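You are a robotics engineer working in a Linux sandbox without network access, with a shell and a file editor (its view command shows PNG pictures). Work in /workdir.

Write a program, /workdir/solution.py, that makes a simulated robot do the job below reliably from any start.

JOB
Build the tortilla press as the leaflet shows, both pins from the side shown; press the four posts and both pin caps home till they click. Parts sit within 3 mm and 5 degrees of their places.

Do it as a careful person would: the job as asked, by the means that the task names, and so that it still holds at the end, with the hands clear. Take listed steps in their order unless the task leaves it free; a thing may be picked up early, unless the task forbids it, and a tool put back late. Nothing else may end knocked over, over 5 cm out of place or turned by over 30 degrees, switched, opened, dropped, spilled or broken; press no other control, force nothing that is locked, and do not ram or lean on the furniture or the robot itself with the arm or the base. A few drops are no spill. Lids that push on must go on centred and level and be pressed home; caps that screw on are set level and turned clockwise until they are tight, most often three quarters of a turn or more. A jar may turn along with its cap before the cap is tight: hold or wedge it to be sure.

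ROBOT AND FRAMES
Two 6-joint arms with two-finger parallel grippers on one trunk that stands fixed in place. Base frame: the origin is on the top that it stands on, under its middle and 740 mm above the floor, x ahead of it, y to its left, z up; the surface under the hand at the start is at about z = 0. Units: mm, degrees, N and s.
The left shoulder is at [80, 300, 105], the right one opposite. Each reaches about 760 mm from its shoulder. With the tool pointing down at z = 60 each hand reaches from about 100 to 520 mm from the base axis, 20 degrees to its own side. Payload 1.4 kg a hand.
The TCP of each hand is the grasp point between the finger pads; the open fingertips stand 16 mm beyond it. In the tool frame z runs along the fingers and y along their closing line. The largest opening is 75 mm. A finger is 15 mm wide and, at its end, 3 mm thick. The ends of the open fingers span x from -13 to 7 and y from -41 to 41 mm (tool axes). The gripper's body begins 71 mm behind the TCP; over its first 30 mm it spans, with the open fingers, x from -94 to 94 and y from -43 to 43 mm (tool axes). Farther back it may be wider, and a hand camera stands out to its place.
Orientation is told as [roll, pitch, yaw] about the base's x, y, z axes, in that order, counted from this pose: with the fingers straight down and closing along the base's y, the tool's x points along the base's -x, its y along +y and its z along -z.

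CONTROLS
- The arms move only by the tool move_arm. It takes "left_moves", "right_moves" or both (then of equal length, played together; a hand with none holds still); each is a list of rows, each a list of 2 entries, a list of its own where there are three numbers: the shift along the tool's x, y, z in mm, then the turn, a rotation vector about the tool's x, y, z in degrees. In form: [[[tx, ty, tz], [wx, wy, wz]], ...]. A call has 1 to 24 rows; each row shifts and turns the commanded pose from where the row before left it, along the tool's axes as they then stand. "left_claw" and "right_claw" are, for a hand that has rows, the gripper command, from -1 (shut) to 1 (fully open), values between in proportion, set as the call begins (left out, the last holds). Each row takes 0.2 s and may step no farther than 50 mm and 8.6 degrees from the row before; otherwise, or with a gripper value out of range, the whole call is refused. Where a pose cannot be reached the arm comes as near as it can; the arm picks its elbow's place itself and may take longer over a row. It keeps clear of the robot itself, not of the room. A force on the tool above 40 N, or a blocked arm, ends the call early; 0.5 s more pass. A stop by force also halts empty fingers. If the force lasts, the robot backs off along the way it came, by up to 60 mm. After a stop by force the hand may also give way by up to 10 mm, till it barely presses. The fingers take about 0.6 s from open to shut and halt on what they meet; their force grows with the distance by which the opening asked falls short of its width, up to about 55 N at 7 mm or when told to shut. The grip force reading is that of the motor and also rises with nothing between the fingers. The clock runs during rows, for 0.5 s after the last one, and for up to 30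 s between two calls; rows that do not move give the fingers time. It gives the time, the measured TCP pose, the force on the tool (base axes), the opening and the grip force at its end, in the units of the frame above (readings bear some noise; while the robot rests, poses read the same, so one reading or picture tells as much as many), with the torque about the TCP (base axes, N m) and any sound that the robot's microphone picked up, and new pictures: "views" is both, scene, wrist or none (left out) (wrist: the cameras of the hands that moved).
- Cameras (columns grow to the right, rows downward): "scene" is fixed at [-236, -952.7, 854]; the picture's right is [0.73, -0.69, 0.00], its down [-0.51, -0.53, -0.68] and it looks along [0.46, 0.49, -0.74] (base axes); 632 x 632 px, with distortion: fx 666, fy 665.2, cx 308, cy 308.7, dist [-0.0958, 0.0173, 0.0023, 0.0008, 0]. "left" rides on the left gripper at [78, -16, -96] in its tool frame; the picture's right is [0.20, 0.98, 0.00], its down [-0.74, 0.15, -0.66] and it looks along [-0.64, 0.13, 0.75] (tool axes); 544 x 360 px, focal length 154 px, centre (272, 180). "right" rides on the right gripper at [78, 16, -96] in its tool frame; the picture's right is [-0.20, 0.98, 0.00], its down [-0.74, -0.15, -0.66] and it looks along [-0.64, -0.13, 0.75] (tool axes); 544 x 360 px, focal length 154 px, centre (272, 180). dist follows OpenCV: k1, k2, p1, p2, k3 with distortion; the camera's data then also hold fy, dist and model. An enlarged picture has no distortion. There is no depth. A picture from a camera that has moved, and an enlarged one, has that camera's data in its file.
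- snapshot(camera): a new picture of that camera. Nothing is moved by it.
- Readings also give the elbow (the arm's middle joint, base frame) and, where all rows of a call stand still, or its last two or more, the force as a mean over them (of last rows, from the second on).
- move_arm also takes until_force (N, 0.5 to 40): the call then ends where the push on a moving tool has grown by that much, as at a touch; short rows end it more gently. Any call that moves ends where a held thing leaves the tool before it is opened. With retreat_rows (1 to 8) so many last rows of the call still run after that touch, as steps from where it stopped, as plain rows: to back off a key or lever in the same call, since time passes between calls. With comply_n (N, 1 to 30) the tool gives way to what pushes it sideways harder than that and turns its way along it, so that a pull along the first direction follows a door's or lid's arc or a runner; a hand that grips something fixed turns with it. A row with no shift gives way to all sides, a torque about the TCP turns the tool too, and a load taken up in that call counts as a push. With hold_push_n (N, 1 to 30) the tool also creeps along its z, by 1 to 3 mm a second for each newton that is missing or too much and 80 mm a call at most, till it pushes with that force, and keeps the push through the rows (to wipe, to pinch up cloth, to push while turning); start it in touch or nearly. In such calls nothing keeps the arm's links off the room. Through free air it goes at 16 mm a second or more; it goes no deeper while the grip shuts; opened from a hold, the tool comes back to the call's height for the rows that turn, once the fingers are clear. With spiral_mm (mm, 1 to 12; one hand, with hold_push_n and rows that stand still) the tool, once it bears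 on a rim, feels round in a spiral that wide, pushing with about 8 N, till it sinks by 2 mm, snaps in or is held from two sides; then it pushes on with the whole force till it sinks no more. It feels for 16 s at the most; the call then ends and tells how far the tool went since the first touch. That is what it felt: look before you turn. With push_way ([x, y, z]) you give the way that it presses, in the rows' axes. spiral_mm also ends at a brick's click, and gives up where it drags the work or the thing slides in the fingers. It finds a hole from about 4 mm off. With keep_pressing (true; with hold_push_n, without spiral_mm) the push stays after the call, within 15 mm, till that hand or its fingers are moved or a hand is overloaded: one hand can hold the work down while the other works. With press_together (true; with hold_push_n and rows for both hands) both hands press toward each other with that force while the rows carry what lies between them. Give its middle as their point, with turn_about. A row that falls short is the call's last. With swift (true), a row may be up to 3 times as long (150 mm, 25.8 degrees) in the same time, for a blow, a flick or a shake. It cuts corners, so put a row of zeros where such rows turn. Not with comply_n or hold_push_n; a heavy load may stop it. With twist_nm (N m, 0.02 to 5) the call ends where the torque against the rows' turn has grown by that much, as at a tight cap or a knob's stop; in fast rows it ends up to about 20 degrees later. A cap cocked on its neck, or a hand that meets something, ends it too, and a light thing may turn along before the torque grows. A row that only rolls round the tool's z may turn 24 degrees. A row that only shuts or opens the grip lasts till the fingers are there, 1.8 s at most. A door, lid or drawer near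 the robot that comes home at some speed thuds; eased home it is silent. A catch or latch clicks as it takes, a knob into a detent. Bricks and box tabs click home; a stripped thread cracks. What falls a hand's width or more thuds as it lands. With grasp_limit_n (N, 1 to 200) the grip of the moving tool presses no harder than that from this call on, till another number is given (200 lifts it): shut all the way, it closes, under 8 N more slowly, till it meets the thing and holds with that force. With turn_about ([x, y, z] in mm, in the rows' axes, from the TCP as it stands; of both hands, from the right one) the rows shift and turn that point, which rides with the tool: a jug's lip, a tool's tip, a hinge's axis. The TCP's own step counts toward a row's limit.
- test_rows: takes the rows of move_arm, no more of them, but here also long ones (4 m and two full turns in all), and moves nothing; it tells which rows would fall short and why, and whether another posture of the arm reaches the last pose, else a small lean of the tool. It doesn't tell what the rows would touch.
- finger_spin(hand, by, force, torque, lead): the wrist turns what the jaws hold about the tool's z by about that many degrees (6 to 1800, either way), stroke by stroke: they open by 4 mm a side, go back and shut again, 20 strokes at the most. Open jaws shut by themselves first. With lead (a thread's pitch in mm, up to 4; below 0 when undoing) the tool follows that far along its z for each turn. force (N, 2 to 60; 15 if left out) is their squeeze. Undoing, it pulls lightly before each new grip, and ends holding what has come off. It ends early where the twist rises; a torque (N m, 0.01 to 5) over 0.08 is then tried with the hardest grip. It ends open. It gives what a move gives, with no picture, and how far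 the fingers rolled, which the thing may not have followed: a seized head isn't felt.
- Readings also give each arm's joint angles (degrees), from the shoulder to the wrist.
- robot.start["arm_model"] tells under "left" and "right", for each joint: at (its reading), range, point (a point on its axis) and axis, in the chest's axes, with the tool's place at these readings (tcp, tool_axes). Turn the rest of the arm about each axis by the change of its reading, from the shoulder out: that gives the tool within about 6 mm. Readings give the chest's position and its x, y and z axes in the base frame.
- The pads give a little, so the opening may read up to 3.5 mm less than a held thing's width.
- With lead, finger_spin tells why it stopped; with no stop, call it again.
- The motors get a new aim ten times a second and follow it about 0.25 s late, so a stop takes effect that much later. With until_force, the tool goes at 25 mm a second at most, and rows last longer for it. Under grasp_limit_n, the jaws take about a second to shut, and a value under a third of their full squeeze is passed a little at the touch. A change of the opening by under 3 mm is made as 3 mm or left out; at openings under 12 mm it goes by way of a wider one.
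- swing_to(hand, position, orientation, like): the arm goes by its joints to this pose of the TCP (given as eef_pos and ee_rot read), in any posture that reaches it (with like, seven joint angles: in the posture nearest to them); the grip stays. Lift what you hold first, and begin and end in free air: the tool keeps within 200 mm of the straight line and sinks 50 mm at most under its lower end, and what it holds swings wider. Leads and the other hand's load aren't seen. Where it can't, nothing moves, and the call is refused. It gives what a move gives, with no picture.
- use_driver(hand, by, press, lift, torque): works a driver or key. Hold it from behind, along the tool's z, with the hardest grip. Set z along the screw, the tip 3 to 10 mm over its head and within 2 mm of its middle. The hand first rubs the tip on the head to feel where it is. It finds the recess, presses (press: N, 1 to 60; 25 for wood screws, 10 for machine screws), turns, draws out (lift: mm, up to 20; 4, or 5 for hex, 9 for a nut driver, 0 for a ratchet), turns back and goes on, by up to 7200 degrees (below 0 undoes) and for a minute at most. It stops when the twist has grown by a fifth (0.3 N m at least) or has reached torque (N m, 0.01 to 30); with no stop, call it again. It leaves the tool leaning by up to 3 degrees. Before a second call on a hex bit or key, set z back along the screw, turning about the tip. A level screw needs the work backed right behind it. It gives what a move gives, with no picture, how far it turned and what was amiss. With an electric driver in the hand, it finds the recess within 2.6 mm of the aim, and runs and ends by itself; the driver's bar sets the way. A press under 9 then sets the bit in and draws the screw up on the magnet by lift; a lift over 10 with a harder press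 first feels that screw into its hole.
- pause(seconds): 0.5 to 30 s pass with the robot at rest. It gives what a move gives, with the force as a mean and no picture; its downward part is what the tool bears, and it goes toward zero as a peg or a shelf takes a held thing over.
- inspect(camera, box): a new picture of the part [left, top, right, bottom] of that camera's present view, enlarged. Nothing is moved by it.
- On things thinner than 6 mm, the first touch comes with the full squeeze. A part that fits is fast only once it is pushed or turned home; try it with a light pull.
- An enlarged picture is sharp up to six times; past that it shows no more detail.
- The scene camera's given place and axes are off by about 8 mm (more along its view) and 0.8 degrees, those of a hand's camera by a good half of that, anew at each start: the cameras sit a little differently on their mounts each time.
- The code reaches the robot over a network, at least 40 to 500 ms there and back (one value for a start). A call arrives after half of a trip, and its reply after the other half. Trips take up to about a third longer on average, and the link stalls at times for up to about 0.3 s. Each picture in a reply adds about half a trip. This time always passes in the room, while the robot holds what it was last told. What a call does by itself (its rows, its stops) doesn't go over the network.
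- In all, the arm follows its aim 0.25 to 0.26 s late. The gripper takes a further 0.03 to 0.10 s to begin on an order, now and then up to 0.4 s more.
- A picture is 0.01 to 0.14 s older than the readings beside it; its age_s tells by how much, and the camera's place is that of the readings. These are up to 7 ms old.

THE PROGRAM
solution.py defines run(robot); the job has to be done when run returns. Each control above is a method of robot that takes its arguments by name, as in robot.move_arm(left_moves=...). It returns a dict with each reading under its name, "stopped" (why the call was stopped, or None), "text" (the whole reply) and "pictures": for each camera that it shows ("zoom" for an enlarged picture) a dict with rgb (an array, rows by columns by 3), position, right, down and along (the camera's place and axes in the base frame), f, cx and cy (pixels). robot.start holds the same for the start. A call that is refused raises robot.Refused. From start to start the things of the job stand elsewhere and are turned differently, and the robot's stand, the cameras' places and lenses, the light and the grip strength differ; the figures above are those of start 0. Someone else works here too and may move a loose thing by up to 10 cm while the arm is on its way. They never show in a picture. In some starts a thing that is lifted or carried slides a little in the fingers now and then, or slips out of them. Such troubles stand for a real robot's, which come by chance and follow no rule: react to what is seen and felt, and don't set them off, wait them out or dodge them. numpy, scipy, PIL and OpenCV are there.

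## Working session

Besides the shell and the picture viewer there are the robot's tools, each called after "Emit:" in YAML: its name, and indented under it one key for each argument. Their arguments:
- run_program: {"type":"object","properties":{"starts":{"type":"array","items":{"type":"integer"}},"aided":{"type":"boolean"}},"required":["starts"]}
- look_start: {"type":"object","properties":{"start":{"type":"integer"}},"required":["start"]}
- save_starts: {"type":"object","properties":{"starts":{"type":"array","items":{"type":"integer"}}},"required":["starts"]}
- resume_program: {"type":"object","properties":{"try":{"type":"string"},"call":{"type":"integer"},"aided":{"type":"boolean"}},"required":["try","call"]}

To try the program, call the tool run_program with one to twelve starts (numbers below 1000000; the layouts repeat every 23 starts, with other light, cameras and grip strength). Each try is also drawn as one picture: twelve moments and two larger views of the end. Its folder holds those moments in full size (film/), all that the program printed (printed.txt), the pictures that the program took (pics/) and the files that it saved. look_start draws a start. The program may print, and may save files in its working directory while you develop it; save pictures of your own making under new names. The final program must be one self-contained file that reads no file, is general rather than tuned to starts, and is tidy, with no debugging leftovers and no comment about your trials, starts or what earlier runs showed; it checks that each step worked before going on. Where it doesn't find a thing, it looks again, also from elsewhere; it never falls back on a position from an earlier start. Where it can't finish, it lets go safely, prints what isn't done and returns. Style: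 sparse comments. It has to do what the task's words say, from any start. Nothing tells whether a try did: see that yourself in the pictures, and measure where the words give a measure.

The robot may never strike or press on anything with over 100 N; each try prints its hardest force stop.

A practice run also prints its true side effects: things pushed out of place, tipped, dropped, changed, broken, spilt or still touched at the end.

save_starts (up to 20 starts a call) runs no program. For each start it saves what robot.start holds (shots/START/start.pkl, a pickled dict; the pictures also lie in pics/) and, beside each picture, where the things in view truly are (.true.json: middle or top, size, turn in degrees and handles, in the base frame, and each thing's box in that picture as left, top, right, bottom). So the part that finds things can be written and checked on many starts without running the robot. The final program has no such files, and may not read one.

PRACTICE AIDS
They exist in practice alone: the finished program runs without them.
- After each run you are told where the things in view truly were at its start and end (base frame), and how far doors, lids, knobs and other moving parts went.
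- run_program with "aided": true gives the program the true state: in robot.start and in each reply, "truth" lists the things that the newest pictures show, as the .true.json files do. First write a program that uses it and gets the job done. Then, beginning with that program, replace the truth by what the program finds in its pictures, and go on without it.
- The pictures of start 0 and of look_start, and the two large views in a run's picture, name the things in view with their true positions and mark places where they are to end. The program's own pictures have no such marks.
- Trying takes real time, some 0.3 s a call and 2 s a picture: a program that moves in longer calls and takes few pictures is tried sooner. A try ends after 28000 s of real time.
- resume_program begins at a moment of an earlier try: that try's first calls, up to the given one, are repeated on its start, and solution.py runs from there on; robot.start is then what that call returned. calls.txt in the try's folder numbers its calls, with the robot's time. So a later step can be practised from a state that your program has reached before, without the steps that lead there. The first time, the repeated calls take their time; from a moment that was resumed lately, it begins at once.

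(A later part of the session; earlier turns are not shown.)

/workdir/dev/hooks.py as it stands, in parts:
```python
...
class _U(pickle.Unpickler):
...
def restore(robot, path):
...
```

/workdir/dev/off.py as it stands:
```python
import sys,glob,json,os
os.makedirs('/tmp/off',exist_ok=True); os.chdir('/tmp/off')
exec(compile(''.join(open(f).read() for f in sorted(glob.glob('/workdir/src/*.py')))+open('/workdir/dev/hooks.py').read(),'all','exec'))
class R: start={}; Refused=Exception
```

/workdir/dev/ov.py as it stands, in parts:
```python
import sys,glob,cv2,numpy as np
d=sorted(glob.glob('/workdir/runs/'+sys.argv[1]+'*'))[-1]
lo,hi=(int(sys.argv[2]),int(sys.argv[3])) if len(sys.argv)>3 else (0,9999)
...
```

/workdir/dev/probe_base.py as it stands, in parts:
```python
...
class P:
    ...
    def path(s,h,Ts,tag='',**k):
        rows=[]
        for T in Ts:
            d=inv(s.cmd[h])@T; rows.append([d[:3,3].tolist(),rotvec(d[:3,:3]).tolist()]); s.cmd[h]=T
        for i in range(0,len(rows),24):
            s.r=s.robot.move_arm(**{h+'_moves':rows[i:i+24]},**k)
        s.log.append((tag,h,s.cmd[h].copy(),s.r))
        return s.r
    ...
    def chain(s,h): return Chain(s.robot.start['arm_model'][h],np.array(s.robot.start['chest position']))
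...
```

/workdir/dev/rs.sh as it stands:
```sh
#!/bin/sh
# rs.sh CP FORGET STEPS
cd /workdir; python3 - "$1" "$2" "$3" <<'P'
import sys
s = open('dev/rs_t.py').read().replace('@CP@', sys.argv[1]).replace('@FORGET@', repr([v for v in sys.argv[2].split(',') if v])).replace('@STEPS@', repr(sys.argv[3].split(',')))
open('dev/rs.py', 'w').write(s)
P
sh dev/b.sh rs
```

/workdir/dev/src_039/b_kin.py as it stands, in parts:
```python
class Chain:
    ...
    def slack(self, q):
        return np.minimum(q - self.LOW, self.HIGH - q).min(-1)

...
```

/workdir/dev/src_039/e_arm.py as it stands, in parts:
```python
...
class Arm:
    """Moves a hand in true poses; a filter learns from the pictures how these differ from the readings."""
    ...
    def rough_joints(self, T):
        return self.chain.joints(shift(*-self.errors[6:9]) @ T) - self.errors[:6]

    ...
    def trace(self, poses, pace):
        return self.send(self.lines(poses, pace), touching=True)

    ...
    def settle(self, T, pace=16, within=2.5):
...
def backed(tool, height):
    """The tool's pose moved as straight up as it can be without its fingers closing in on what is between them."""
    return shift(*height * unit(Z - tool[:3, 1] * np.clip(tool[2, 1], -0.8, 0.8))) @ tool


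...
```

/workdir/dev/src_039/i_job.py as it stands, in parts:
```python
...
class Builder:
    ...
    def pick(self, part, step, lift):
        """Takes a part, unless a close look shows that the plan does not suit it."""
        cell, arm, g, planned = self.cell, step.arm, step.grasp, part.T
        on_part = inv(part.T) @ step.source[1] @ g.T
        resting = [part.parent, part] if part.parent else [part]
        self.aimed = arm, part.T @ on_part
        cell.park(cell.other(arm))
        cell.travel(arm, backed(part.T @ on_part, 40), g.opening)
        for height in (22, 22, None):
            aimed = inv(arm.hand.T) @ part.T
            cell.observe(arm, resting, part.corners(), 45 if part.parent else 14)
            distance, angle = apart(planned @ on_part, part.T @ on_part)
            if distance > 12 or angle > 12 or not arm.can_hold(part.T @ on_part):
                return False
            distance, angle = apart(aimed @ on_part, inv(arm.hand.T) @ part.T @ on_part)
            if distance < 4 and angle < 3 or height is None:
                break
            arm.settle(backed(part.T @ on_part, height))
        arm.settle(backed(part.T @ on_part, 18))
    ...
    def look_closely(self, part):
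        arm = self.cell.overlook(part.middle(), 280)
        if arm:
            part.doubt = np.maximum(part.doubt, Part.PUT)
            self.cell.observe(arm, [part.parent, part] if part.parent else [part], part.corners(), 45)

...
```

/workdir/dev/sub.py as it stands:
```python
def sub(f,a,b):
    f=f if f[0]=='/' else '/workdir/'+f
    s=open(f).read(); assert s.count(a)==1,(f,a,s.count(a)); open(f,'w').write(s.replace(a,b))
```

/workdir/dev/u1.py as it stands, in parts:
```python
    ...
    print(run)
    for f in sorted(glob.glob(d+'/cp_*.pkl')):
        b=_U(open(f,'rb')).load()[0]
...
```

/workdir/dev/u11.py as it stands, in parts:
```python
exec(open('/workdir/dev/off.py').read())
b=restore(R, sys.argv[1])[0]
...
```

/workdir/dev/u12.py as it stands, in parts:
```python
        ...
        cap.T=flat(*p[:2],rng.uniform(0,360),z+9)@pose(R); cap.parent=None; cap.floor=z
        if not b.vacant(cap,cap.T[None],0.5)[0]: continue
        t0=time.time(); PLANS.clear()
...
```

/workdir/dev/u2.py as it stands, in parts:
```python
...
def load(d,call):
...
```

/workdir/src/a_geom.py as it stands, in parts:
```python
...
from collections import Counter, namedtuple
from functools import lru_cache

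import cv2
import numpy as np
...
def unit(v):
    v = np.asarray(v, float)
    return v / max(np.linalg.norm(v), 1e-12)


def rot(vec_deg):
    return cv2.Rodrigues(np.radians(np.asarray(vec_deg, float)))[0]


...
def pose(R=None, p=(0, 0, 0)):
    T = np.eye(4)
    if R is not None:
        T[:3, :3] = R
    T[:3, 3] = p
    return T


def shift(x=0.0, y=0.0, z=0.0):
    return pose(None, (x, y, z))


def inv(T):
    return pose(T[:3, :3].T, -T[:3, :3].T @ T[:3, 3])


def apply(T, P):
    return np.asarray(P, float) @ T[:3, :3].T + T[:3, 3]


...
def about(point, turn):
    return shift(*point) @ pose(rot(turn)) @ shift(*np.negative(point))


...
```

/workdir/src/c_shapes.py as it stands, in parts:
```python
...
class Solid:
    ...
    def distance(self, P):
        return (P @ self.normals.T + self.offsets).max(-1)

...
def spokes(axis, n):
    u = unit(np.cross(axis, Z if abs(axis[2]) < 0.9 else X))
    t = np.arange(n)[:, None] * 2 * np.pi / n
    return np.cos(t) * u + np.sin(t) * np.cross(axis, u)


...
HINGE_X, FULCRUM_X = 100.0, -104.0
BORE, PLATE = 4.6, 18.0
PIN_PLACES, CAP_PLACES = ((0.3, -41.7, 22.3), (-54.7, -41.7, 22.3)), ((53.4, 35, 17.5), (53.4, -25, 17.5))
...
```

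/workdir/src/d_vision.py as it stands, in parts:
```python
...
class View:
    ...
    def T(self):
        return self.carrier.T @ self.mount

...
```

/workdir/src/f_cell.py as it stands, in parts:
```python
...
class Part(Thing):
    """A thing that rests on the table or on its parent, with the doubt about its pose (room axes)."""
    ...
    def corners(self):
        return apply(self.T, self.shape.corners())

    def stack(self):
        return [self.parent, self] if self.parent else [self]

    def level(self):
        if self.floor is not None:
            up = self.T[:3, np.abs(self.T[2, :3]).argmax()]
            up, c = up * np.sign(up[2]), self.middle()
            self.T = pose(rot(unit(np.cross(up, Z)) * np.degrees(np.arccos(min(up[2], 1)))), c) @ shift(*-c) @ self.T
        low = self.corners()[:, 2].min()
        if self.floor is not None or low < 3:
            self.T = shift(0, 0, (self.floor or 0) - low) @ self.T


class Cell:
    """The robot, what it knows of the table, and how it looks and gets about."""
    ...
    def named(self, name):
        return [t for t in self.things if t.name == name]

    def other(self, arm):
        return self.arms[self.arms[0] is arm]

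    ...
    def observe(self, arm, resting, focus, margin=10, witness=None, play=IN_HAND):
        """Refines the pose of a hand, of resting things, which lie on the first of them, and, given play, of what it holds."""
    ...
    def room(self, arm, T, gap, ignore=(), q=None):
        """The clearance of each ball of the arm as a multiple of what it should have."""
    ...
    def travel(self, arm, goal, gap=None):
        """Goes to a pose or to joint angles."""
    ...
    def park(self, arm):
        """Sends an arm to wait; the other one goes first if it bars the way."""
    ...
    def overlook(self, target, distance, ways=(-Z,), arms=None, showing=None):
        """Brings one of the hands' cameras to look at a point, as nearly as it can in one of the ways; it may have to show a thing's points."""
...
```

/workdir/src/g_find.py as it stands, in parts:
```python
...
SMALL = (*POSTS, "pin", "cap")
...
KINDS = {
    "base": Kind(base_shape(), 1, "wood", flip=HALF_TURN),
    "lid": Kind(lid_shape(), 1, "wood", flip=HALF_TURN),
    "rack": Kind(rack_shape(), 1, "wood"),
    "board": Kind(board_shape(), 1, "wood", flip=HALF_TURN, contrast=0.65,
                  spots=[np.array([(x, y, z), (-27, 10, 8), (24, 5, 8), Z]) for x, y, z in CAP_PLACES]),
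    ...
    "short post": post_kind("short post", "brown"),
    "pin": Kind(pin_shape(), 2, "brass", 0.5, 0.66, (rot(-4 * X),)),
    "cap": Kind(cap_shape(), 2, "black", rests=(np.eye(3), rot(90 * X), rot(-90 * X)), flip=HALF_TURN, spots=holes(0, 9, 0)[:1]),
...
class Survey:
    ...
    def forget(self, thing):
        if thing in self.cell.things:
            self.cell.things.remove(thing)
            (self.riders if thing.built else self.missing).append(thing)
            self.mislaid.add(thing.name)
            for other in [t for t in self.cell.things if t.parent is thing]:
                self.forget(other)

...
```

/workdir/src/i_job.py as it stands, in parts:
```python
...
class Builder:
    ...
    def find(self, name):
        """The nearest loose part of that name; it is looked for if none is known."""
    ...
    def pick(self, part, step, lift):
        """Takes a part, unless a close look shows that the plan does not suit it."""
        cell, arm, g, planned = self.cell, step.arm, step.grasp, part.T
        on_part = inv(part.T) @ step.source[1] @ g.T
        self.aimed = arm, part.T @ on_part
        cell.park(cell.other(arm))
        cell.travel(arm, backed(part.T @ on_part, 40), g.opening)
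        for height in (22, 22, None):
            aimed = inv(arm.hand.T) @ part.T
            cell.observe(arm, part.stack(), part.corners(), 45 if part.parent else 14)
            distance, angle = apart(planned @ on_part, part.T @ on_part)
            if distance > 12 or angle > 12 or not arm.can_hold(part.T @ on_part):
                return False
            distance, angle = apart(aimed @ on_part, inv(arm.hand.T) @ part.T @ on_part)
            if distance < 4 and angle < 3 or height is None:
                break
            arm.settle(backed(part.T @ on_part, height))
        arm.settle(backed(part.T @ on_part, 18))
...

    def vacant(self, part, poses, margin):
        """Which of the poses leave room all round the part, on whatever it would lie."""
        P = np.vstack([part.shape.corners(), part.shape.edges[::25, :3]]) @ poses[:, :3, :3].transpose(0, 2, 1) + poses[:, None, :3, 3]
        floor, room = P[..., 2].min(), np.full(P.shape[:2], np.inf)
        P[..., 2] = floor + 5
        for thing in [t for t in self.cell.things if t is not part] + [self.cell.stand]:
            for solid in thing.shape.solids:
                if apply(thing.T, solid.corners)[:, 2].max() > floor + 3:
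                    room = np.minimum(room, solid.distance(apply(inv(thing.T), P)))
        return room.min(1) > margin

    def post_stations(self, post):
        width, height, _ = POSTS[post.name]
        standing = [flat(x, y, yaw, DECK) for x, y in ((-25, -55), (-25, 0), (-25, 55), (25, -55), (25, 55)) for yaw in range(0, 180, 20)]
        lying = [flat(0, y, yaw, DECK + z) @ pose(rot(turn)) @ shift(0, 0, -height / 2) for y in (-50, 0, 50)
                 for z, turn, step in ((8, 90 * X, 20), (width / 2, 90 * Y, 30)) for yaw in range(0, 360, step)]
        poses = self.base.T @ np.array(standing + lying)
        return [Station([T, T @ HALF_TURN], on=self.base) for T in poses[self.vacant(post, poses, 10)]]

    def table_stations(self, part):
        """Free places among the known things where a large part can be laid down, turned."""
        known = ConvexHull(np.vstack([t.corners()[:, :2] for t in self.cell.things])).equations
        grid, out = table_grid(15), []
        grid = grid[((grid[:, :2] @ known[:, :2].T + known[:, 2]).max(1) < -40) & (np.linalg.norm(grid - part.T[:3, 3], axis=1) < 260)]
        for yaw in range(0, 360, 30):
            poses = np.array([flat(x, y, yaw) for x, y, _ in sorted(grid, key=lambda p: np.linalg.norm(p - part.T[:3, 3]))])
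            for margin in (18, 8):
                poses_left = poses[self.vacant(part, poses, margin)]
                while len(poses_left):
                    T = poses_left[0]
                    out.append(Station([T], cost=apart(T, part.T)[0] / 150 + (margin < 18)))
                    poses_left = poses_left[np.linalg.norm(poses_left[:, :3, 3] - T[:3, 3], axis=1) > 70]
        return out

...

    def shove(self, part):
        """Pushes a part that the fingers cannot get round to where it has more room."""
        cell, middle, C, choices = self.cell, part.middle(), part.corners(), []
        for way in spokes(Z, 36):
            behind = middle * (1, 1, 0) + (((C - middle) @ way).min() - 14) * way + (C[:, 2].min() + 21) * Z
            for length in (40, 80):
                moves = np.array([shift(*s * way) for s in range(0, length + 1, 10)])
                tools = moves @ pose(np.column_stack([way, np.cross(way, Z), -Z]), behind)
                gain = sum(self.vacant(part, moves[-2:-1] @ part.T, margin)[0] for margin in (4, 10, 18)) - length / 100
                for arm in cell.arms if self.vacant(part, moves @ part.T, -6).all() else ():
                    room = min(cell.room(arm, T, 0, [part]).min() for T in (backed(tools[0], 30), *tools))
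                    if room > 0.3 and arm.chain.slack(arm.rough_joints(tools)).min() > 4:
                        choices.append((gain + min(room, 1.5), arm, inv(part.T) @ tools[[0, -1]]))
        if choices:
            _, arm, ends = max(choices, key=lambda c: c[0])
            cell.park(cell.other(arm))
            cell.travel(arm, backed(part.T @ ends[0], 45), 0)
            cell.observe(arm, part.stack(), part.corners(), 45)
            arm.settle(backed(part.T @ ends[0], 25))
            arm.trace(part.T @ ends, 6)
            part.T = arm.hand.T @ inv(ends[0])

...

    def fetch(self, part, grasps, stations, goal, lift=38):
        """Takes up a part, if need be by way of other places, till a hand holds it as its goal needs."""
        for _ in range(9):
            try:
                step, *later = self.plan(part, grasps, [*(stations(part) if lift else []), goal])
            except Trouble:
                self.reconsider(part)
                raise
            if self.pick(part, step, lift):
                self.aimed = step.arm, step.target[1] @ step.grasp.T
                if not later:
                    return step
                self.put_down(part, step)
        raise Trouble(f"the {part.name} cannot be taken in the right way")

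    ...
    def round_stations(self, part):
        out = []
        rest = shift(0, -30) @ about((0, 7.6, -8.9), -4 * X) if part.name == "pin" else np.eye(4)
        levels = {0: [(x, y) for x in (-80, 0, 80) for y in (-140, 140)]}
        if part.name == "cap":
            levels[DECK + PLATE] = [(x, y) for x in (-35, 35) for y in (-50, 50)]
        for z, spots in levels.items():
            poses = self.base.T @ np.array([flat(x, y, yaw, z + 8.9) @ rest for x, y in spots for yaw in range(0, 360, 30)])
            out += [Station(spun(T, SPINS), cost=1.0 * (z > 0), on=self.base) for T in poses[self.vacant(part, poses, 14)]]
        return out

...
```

```bash
cd /workdir; grep -vE "sight|test" runs/046_start170/log.txt | cut -c1-190 | sed -n 1,130p | grep -E "obs|mv r|TROUBLE" | cut -c1-170 | head -70
```

```text
[741]    mv r 9 t 910.4 [274.8, -284.7, 157.1] F [0.3, -1.4, 1.9] gap 0.0   
[742] obs r ['0.63 0.64 0.64 pin', '0.65 0.65 0.65 pin', '0.65 0.65 0.65 pin'] pin: [ 1.8  1.5 -0.3  0.  -0.   0. ]
[742] TROUBLE no hand can bring the pin to its place ['attempt:2413', 'g:2614', 'fit_pin:2311', 'fetch:2043', 'plan:2002', 'solve2:2507', 'solve:1812']
[744]    mv r 9 t 913.4 [191.1, -486.7, 191.3] F [0.4, 2.4, -2.9] gap 0.0   
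[753] TROUBLE no hand can bring the pin to its place ['attempt:2413', 'g:2614', 'fit_pin:2311', 'fetch:2043', 'plan:2002', 'solve2:2507', 'solve:1812']
[765]    mv r 20 t 926.7 [286.1, -274.2, 147.3] F [0.5, 0.0, 1.3] gap 0.0   
[766] obs r ['0.96 0.96 0.96 rack'] rack: [-1.1  1.1  0.7  0.2  0.1  0. ]
[767] obs r ['0.95 0.95 0.95 board'] board: [ 0.2  0.1 -0.4  0.  -0.   0.1]
[771]    mv r 20 t 933.7 [198.6, -490.4, 188.2] F [-1.4, 2.0, -3.1] gap 0.0   
[774]    mv r 9 t 939.1 [271.5, -281.5, 157.8] F [2.3, -2.9, 1.9] gap 0.0   
[775] obs r ['0.58 0.58 0.58 pin', '0.59 0.60 0.60 pin', '0.59 0.60 0.60 pin'] pin: [ 2.1  2.8 -0.2  0.  -0.   0.1]
[777]    mv r 19 t 945.6 [363.8, -208.8, 66.5] F [-4.7, -1.4, -0.5] gap 0.0 {'right_claw': -1.0}  
[778] obs r ['0.62 0.65 0.65 pin', '0.54 0.63 0.63 pin', '0.48 0.60 0.60 pin'] pin: [-2.8 -1.4 -0.2 -0.3  0.2 -1.9]
[779]    mv r 3 t 947.3 [366.9, -208.2, 47.4] F [-0.2, -0.7, 0.9] gap 0.0   
[780]    mv r 15 t 950.9 [336.2, -232.9, 21.8] F [3.7, 1.1, -0.6] gap 0.0   
[780] TROUBLE no hand can bring the pin to its place ['attempt:2413', 'g:2614', 'fit_pin:2311', 'fetch:2043', 'plan:2002', 'solve2:2507', 'solve:1812']
[781]    mv r 5 t 952.5 [334.8, -233.1, 63.4] F [-0.6, 0.4, -1.4] gap 0.0   
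[783]    mv r 14 t 956.0 [195.1, -493.0, 194.7] F [1.6, -2.0, 0.6] gap 0.0   
[795]    mv r 20 t 964.6 [287.9, -271.5, 151.6] F [-0.3, -0.1, -1.0] gap 0.0   
[796] obs r ['0.96 0.96 0.96 rack'] rack: [-1.6  0.6  0.2  0.1  0.2  0. ]
[797] obs r ['0.97 0.97 0.97 board'] board: [ 0.4 -0.2 -0.   0.  -0.   0.2]
[801]    mv r 20 t 971.8 [195.4, -489.2, 189.4] F [-1.4, 2.4, -2.7] gap 0.0   
[804]    mv r 9 t 977.1 [271.9, -281.2, 157.8] F [2.1, -2.2, 1.7] gap 0.0   
[805] obs r ['0.58 0.58 0.58 pin', '0.58 0.58 0.58 pin', '0.59 0.60 0.60 pin'] pin: [ 2.1  2.5 -0.5  0.  -0.1 -0.4]
[805] TROUBLE no hand can bring the pin to its place ['attempt:2413', 'g:2614', 'fit_pin:2311', 'fetch:2043', 'plan:2002', 'solve2:2507', 'solve:1812']
[807]    mv r 9 t 980.2 [193.5, -489.8, 190.7] F [0.1, 1.8, -2.0] gap 0.0   
[816] TROUBLE no hand can bring the pin to its place ['attempt:2413', 'g:2614', 'fit_pin:2311', 'fetch:2043', 'plan:2002', 'solve2:2507', 'solve:1812']
[828]    mv r 20 t 993.5 [288.0, -272.7, 146.5] F [1.0, 0.1, 1.1] gap 0.0   
[829] obs r ['0.96 0.96 0.96 rack'] rack: [-0.8  1.1  0.7  0.2  0.2 -0.1]
[830] obs r ['0.96 0.96 0.96 board'] board: [ 0.5 -0.1 -0.3  0.  -0.  -0.1]
[834]    mv r 20 t 1000.5 [196.8, -491.9, 191.0] F [0.1, 0.8, -4.0] gap 0.0   
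[837]    mv r 9 t 1005.9 [271.7, -280.9, 157.0] F [1.5, -2.0, 1.8] gap 0.0   
[838] obs r ['0.64 0.65 0.65 pin', '0.58 0.59 0.59 pin', '0.62 0.63 0.63 pin'] pin: [ 2.6  1.6 -0.6  0.1 -0.1  0.1]
[840]    mv r 7 t 1009.9 [351.6, -280.2, 63.6] F [-1.6, -0.1, 1.1] gap 0.0 {'right_claw': -1.0}  
[841] obs r ['0.62 0.64 0.64 pin', '0.62 0.74 0.74 pin', '0.59 0.75 0.75 pin'] pin: [-1.9  0.8 -0.2 -0.1 -0.  -1.4]
[842]    mv r 3 t 1011.5 [352.2, -283.3, 43.7] F [-0.1, 1.3, 0.1] gap 0.0   
[843]    mv r 15 t 1015.1 [333.5, -248.8, 18.1] F [2.8, 0.0, 0.7] gap 0.0   
[843] TROUBLE no hand can bring the pin to its place ['attempt:2413', 'g:2614', 'fit_pin:2311', 'fetch:2043', 'plan:2002', 'solve2:2507', 'solve:1812']
[844]    mv r 5 t 1016.7 [332.5, -249.4, 65.2] F [-0.3, 0.2, -2.1] gap 0.0   
[846]    mv r 10 t 1019.5 [194.6, -491.3, 192.5] F [1.0, -0.3, -1.0] gap 0.0   
[858]    mv r 20 t 1028.0 [286.0, -272.1, 150.0] F [0.5, 0.7, 1.0] gap 0.0   
[859] obs r ['0.96 0.96 0.96 rack'] rack: [-1.5  0.7  0.6  0.2  0.2 -0.5]
[860] obs r ['0.96 0.96 0.96 board'] board: [ 0.7  0.2 -0.3  0.  -0.1  0.2]
[864]    mv r 20 t 1035.0 [193.7, -489.3, 190.8] F [0.2, -1.7, 0.7] gap 0.0   
[867]    mv r 9 t 1040.4 [271.6, -281.1, 158.3] F [-1.0, 0.2, 0.1] gap 0.0   
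[868] obs r ['0.61 0.61 0.61 pin', '0.56 0.56 0.56 pin', '0.55 0.55 0.55 pin'] pin: [ 2.2  1.2 -0.6  0.  -0.1  0.1]
[868] TROUBLE no hand can bring the pin to its place ['attempt:2413', 'g:2614', 'fit_pin:2311', 'fetch:2043', 'plan:2002', 'solve2:2507', 'solve:1812']
[870]    mv r 9 t 1043.4 [191.2, -490.5, 187.0] F [-1.4, 3.6, -3.4] gap 0.0   
[879] TROUBLE no hand can bring the pin to its place ['attempt:2413', 'g:2614', 'fit_pin:2311', 'fetch:2043', 'plan:2002', 'solve2:2507', 'solve:1812']
[891]    mv r 20 t 1057.2 [285.7, -268.6, 149.4] F [0.8, -0.6, 0.1] gap 0.0   
[892] obs r ['0.96 0.96 0.96 rack'] rack: [-1.   1.1  0.6  0.1  0.1 -0.1]
[893] obs r ['0.96 0.96 0.96 board'] board: [ 0.   0.5 -0.   0.   0.   0. ]
[897]    mv r 20 t 1064.6 [195.4, -490.9, 190.3] F [-2.3, 2.8, -3.3] gap 0.0   
[900]    mv r 9 t 1069.9 [271.8, -281.3, 157.2] F [1.3, -1.2, 1.7] gap 0.0   
[901] obs r ['0.62 0.62 0.62 pin', '0.59 0.59 0.59 pin', '0.59 0.59 0.59 pin'] pin: [ 2.   2.  -0.6  0.1 -0.1 -0.1]
[903]    mv r 6 t 1073.8 [344.3, -288.1, 65.6] F [-3.8, 0.2, -1.3] gap 0.0 {'right_claw': -1.0}  
[904] obs r ['0.74 0.76 0.76 pin', '0.64 0.77 0.77 pin'] pin: [ 4.5  0.2 -0.2 -0.  -0.4  1.2]
[905]    mv r 3 t 1075.3 [342.2, -288.5, 44.4] F [1.2, -0.1, 2.0] gap 0.0   
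[906]    mv r 15 t 1078.9 [329.1, -253.5, 17.2] F [2.6, -1.0, -0.1] gap 0.0   
[906] TROUBLE no hand can bring the pin to its place ['attempt:2413', 'g:2614', 'fit_pin:2311', 'fetch:2043', 'plan:2002', 'solve2:2507', 'solve:1812']
[907]    mv r 5 t 1080.5 [327.0, -253.5, 61.2] F [0.5, 0.1, -1.7] gap 0.0   
[909]    mv r 9 t 1083.1 [193.6, -492.4, 190.0] F [1.1, 0.1, -1.8] gap 0.0   
[921]    mv r 17 t 1091.2 [282.9, -271.1, 139.1] F [-2.5, 0.3, -1.2] gap 0.0   
[922] obs r ['0.93 0.96 0.96 rack'] rack: [-2.1  2.6  0.7  0.3  0.1 -1.4]
[923] obs r ['0.85 0.85 0.85 base'] base: [-0.4  1.2  0.1 -0.1 -0.2  0.6]
[927]    mv r 17 t 1098.0 [195.4, -487.1, 191.0] F [-0.6, 1.7, -1.5] gap 0.0   
[930]    mv r 9 t 1103.2 [269.6, -284.0, 156.6] F [1.1, 1.3, 1.5] gap 0.0   
[931] obs r ['0.57 0.58 0.58 pin', '0.58 0.58 0.58 pin', '0.57 0.58 0.58 pin'] pin: [ 2.2  2.5 -0.9  0.1 -0.2  1.5]
[931] TROUBLE no hand can bring the pin to its place ['attempt:2413', 'g:2614', 'fit_pin:2311', 'fetch:2043', 'plan:2002', 'solve2:2507', 'solve:1812']
[933]    mv r 9 t 1106.2 [192.4, -487.0, 190.5] F [-0.7, 2.8, -2.8] gap 0.0   
```

```bash
cd /workdir; python3 - <<'E'
exec(open('/workdir/dev/sub.py').read())
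sub('src/i_job.py','''    def vacant(self, part, poses, margin):
        """Which of the poses leave room all round the part, on whatever it would lie."""''','''    def leeway(self, part, poses):
        """How much room each pose leaves all round the part, on whatever it would lie."""''')
sub('src/i_job.py','return room.min(1) > margin','return room.min(1)')
sub('src/i_job.py','poses[self.vacant(post, poses, 10)]','poses[self.leeway(post, poses) > 10]')
sub('src/i_job.py','poses[self.vacant(part, poses, margin)]','poses[self.leeway(part, poses) > margin]')
sub('src/i_job.py','poses[self.vacant(part, poses, 14)]','poses[self.leeway(part, poses) > 14]')
sub('src/i_job.py','''                gain = sum(self.vacant(part, moves[-2:-1] @ part.T, margin)[0] for margin in (4, 10, 18)) - length / 100
                for arm in cell.arms if self.vacant(part, moves @ part.T, -6).all() else ():
''','''                free = np.minimum(self.leeway(part, moves @ part.T), 18)
                for arm in cell.arms if free.min() > min(free[0], 0) - 2 and free[-2] > 0 else ():
''')
sub('src/i_job.py','choices.append((gain + min(room, 1.5), arm,','choices.append((free.mean() / 6 + min(room, 1.5) - length / 100, arm,')
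E
sed -i 's/b.vacant(cap,cap.T\[None\],0.5)\[0\]/b.leeway(cap,cap.T[None])[0]>0.5/' dev/u12.py
cat > dev/u13.py <<'E'
exec(open('/workdir/dev/off.py').read())
import glob
for cp in sorted(glob.glob('/workdir/runs/'+sys.argv[1]))[:6]:
    b=restore(R, cp[len('/workdir/runs/'):])[0]; b.awkward=Counter()
    part=b.find(sys.argv[2]); print(part.T[:3,3].round(1), part.T[:3,1].round(2), b.leeway(part,part.T[None]), end=' ')
    def tr(s,arm,T,gap): print(arm.side,T[:3,3].round(),T[:3,0].round(2),end=' ')
    Cell.travel=tr; Cell.park=Cell.observe=Arm.settle=lambda *a: None; Arm.trace=lambda s,P,p: print(P[:,:3,3].round().tolist(),end=' ')
    t=time.time(); b.shove(part); print(f'{time.time()-t:.1f}s')
E
python3 dev/u13.py '046_start170/cp_*_fit_pin.pkl' pin; python3 dev/ov.py 046_start170 742 780 3
```

```text
[ 337.8 -190.7    8.9] [-0.06 -1.    0.  ] [-0.38] 0.7s
[ 336.1 -192.     8.9] [-0.06 -1.    0.  ] [-2.11] 0.7s
[ 337.8 -189.9    8.9] [-0.06 -1.    0.  ] [-0.21] 0.7s
[ 337.7 -189.9    8.9] [-0.06 -1.    0.  ] [-0.03] right [ 335. -167.   66.] [-0. -1. -0.] [[335.0, -167.0, 21.0], [335.0, -247.0, 21.0]] 0.7s
[ 336.  -192.3    8.9] [-0.07 -1.   -0.  ] [-1.85] 0.7s
[ 337.9 -190.6    8.9] [-0.06 -1.    0.  ] [0.14] right [ 336. -168.   66.] [-0. -1. -0.] [[336.0, -168.0, 21.0], [336.0, -248.0, 21.0]] 0.7s
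/workdir/runs/046_start170 8
```

View /workdir/dev/o.jpg

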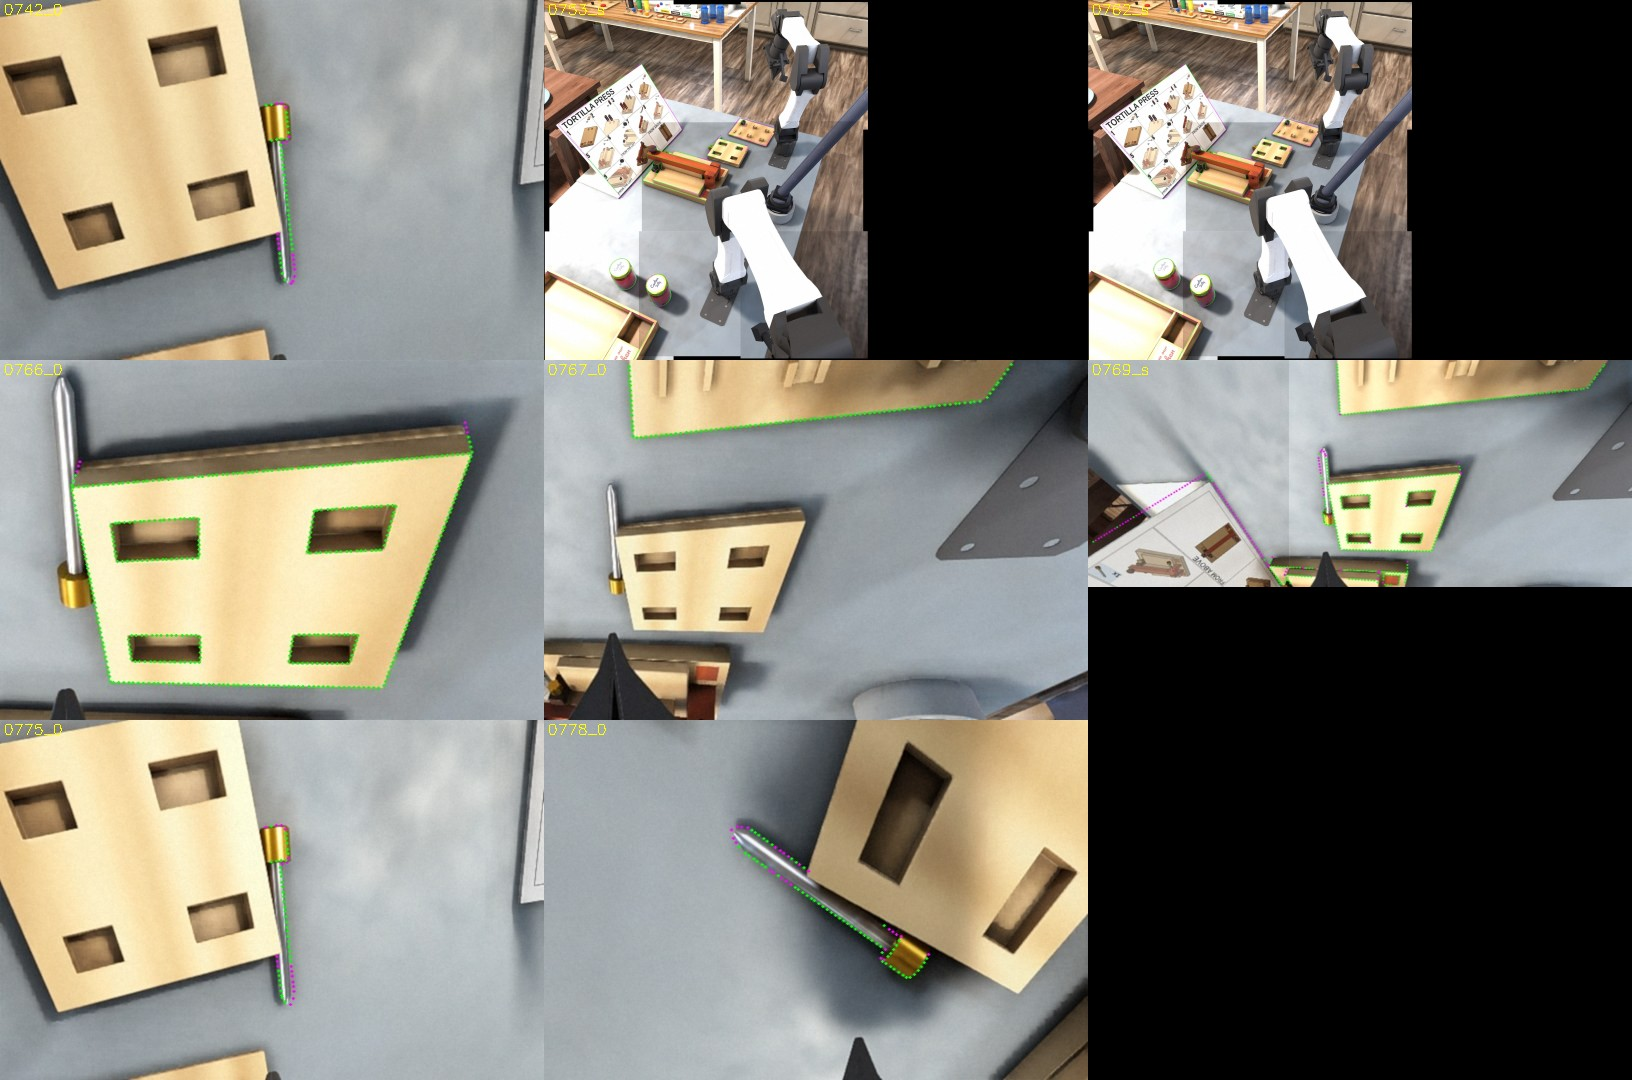

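```bash
cd /workdir; python3 - <<'E'
exec(open('/workdir/dev/sub.py').read())
import re
s=open('src/i_job.py').read()
a=s.index('    def shove('); b=s.index('    def fetch(')
s=s[:a]+'''    def look_closely(self, arm, part):
        woods = [t for t in self.cell.things if KINDS[t.name].colour == "wood" and t is not part and not t.built]
        nearest = min(woods, key=lambda t: t.shape.solids[0].distance(apply(inv(t.T), part.middle())))
        part.doubt = np.maximum(part.doubt, Part.PUT)
        self.cell.observe(arm, [nearest, part], part.corners(), 45)

    def shove(self, part):
        """Pushes a part that the fingers cannot get round to where it has more room."""
        cell, middle, C, choices = self.cell, part.middle(), part.corners(), []
        for way, length, aside in product(spokes(Z, 36), (40, 80), (-4, 0, 4)):
            behind = middle * (1, 1, 0) + (((C - middle) @ way).min() - 14) * way + (C[:, 2].min() + 22) * Z
            moves = np.array([shift(*s * way) for s in range(0, length + 1, 10)])
            tools = moves @ pose(np.column_stack([way, np.cross(way, Z), -Z]), behind) @ shift(0, aside)
            free = np.minimum(self.leeway(part, moves @ part.T), 18)
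            for arm in cell.arms if free.min() > min(free[0], 0) - 2 and free[-2] > max(free[0], 0) else ():
                room = min(cell.room(arm, T, 0, [part]).min() for T in (backed(tools[0], 30), *tools))
                if room > 0 and arm.chain.slack(arm.rough_joints(tools)).min() > 4:
                    choices.append((free.mean() / 6 + min(room, 1.5) - length / 100 - abs(aside) / 10, arm, inv(part.T) @ tools[[0, -1]]))
        if choices:
            _, arm, ends = max(choices, key=lambda c: c[0])
            cell.park(cell.other(arm))
            cell.travel(arm, backed(part.T @ ends[0], 45), 0)
            self.look_closely(arm, part)
            arm.settle(backed(part.T @ ends[0], 25))
            arm.trace(part.T @ ends, 6)
            part.T = arm.hand.T @ inv(ends[0])

    def reconsider(self, part):
        """A part for which there is no plan gets, in turn, a close look, a new search round it, and a shove."""
        self.awkward[part] += 1
        turn, near = self.awkward[part] % 3, [t for t in self.cell.things if np.linalg.norm(t.middle() - part.middle()) < 120]
        arm = turn != 2 and self.cell.overlook(part.middle(), 280)
        if arm:
            self.look_closely(arm, part)
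        if turn == 0 and part.name in SMALL:
            self.shove(part)
        for thing in [t for t in near if turn != 1 and t.name in SMALL and not t.built]:
            self.survey.forget(thing)

'''+s[b:]
open('src/i_job.py','w').write(s)
sub('src/i_job.py','cell.observe(arm, part.stack(), part.corners(), 45 if part.parent else 14)','cell.observe(arm, resting, part.corners(), 45 if part.parent else 14)')
sub('src/i_job.py','''        self.aimed = arm, part.T @ on_part
''','''        resting = [part.parent, part] if part.parent else [part]
        self.aimed = arm, part.T @ on_part
''')
sub('src/f_cell.py','''    def stack(self):
        return [self.parent, self] if self.parent else [self]

''','')
sub('src/a_geom.py','from functools import lru_cache\n','from functools import lru_cache\nfrom itertools import product\n')
sub('src/f_cell.py','''            up, c = up * np.sign(up[2]), self.middle()
''','''            up, c = up * np.sign(up[2]), self.middle()
            if self.name == "pin":
                up = unit(Z - self.T[:3, 1] * (self.T[2, 1] + np.radians(PIN_SLOPE)))
''')
sub('src/c_shapes.py','BORE, PLATE = 4.6, 18.0','BORE, PLATE, PIN_SLOPE = 4.6, 18.0, 4.0')
sub('src/g_find.py','(rot(-4 * X),))','(rot(-PIN_SLOPE * X),))')
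sub('src/i_job.py','about((0, 7.6, -8.9), -4 * X)','about((0, 7.6, -8.9), -PIN_SLOPE * X)')
E
sed -i 's/part=b.find(sys.argv\[2\]);/part=b.find(sys.argv[2]); part.level();/' dev/u13.py
python3 dev/u13.py '046_start170/cp_*_fit_pin.pkl' pin; sh dev/rs.sh 045_start170/cp_0738_fit_pin.pkl "" "the lever's pin"
```

```text
[ 337.8 -190.8    9.5] [-0.06 -1.   -0.07] [-0.38] right [ 329. -288.   67.] [ 0.17  0.98 -0.  ] [[329.0, -288.0, 22.0], [343.0, -209.0, 22.0]] 2.2s
[ 336.1 -192.1    9.5] [-0.06 -1.   -0.07] [-2.12] right [ 338. -169.   67.] [-0. -1.  0.] [[338.0, -169.0, 22.0], [338.0, -249.0, 22.0]] 2.1s
[ 337.8 -189.9    9.5] [-0.06 -1.   -0.07] [-0.21] right [ 329. -287.   67.] [0.17 0.98 0.  ] [[329.0, -287.0, 22.0], [343.0, -209.0, 22.0]] 2.1s
[ 337.7 -190.     9.5] [-0.06 -1.   -0.07] [-0.04] right [ 329. -287.   67.] [ 0.17  0.98 -0.  ] [[329.0, -287.0, 22.0], [343.0, -209.0, 22.0]] 2.2s
[ 336.  -192.4    9.5] [-0.07 -1.   -0.07] [-1.86] right [ 337. -170.   67.] [-0. -1. -0.] [[337.0, -170.0, 22.0], [337.0, -250.0, 22.0]] 2.1s
[ 337.9 -190.7    9.5] [-0.06 -1.   -0.07] [0.14] right [ 329. -288.   67.] [0.17 0.98 0.  ] [[329.0, -288.0, 22.0], [343.0, -209.0, 22.0]] 2.2s
```

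Emit:
resume_program:
  try: "045_start170"
  call: 738
  aided: true

```text
start 170: the program ran to its end; ended at 1025 s after 104 calls; force stops 0; side effects: none; picture: runs/047_start170/film.png
truly, at the start (base frame, mm): press base middle [343.0, -10.0, 14.0], turned -89.0 degrees; press lid middle [265.0, 243.0, 21.0], turned 6.0 degrees; press lever middle [436.0, 264.0, 25.0], turned 5.0 degrees; hinge pin middle [156.0, -362.0, 22.0], turned -4.0 degrees; hinge pin middle [211.0, -365.0, 22.0], turned -4.0 degrees; short post middle [446.0, -213.0, 8.0], turned -118.0 degrees; short post middle [122.0, -121.0, 8.0], turned 44.0 degrees; tall post middle [154.0, 17.0, 8.0], turned 124.0 degrees; tall post middle [410.0, -145.0, 42.0], turned 145.0 degrees; pin cap middle [266.0, -330.0, 17.0], turned 176.0 degrees; pin cap middle [262.0, -390.0, 17.0], turned 176.0 degrees; cactus jelly jar middle [320.0, 395.0, 41.0], turned -90.0 degrees; post rack middle [255.0, -195.0, 10.0], turned -90.0 degrees; cactus jelly jar middle [210.0, 395.0, 41.0], turned -90.0 degrees; pin board middle [211.0, -361.0, 11.0], turned -94.0 degrees; gift crate middle [347.0, 565.0, 20.0], turned -90.0 degrees
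truly, at the end (base frame, mm): press base middle [343.0, -11.0, 14.0], turned -89.0 degrees; press lid middle [356.0, -11.0, 48.0], turned -89.0 degrees; press lever middle [353.0, -10.0, 94.0], turned -89.0 degrees; hinge pin middle [239.0, -30.0, 81.0], turned 3.0 degrees; short post middle [442.0, 14.0, 42.0], turned 91.0 degrees; short post middle [443.0, -33.0, 42.0], turned 92.0 degrees; tall post middle [238.0, 12.0, 54.0], turned 91.0 degrees; tall post middle [239.0, -36.0, 54.0], turned -89.0 degrees; pin cap middle [442.0, 31.0, 56.0], turned -179.0 degrees; pin cap middle [265.0, -391.0, 17.0], turned -8.0 degrees; pin board middle [211.0, -361.0, 11.0], turned -94.0 degrees; post rack middle [255.0, -195.0, 10.0], turned -90.0 degrees; cactus jelly jar middle [210.0, 395.0, 41.0], turned -90.0 degrees
Trouble: no hand can bring the pin to its place.
Trouble: no hand can bring the pin to its place.
Trouble: no hand can bring the pin to its place.
the lever's pin True
```

```bash
cd /workdir; cat > dev/lf.py <<'E'
exec(open('/workdir/dev/off.py').read())
import glob,re
best={}
for d in sorted(glob.glob('/workdir/runs/0[2-4][0-9]_start*')):
    n=int(d.split('start')[1]); L=n%23
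    for f in sorted(glob.glob(d+'/obs/v*.pkl'))[:7]:
        if not os.path.exists(f[:-3]+'png'): continue
        try: sv,carrier,mount,p=_U(open(f,'rb')).load()
        except Exception as e: continue
        lf=sv.cell.named('leaflet')
        if not lf:
            cps=sorted(glob.glob(d+'/cp_*.pkl'))
            try: lf=_U(open(cps[0],'rb')).load()[0].cell.named('leaflet')
            except Exception: continue
        if not lf: continue
        C=apply(inv(carrier.T@mount)@lf[0].T,np.array([(56,210,265),(56,-210,265),(-99,-210,1),(-99,210,1)],float))
        if (C[:,2]<30).any(): continue
        uv=p['f']*C[:,:2]/C[:,2:]+(p['cx'],p['cy'])
        from PIL import Image
        w,h=Image.open(f[:-3]+'png').size
        if uv.min()<-30 or (uv-(w,h)).max()>30: continue
        a=cv2.contourArea(np.float32(uv))
        if a>best.get(L,(0,))[0]: best[L]=(a,f,uv,n)
tiles=[]
for L in sorted(best):
    a,f,uv,n=best[L]; im=cv2.imread(f[:-3]+'png'); W,H=420,306
    t=cv2.warpPerspective(im,cv2.getPerspectiveTransform(np.float32(uv),np.float32([(0,0),(W,0),(W,H),(0,H)])),(W,H),flags=cv2.INTER_CUBIC)
    cv2.putText(t,f'{L}',(370,22),0,.7,(0,0,255),2); tiles.append(t)
print(sorted(best))
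while len(tiles)%4: tiles.append(tiles[0]*0)
sheet=np.vstack([np.hstack(tiles[i:i+4]) for i in range(0,len(tiles),4)])
cv2.imwrite('/workdir/dev/o.jpg',sheet,[1,90])
E
timeout 550 python3 dev/lf.py
```

```text
[0, 1, 2, 3, 4, 5, 6, 7, 8, 9, 10, 11, 12, 13, 14, 15, 16, 17, 18, 19, 20, 21, 22]
```

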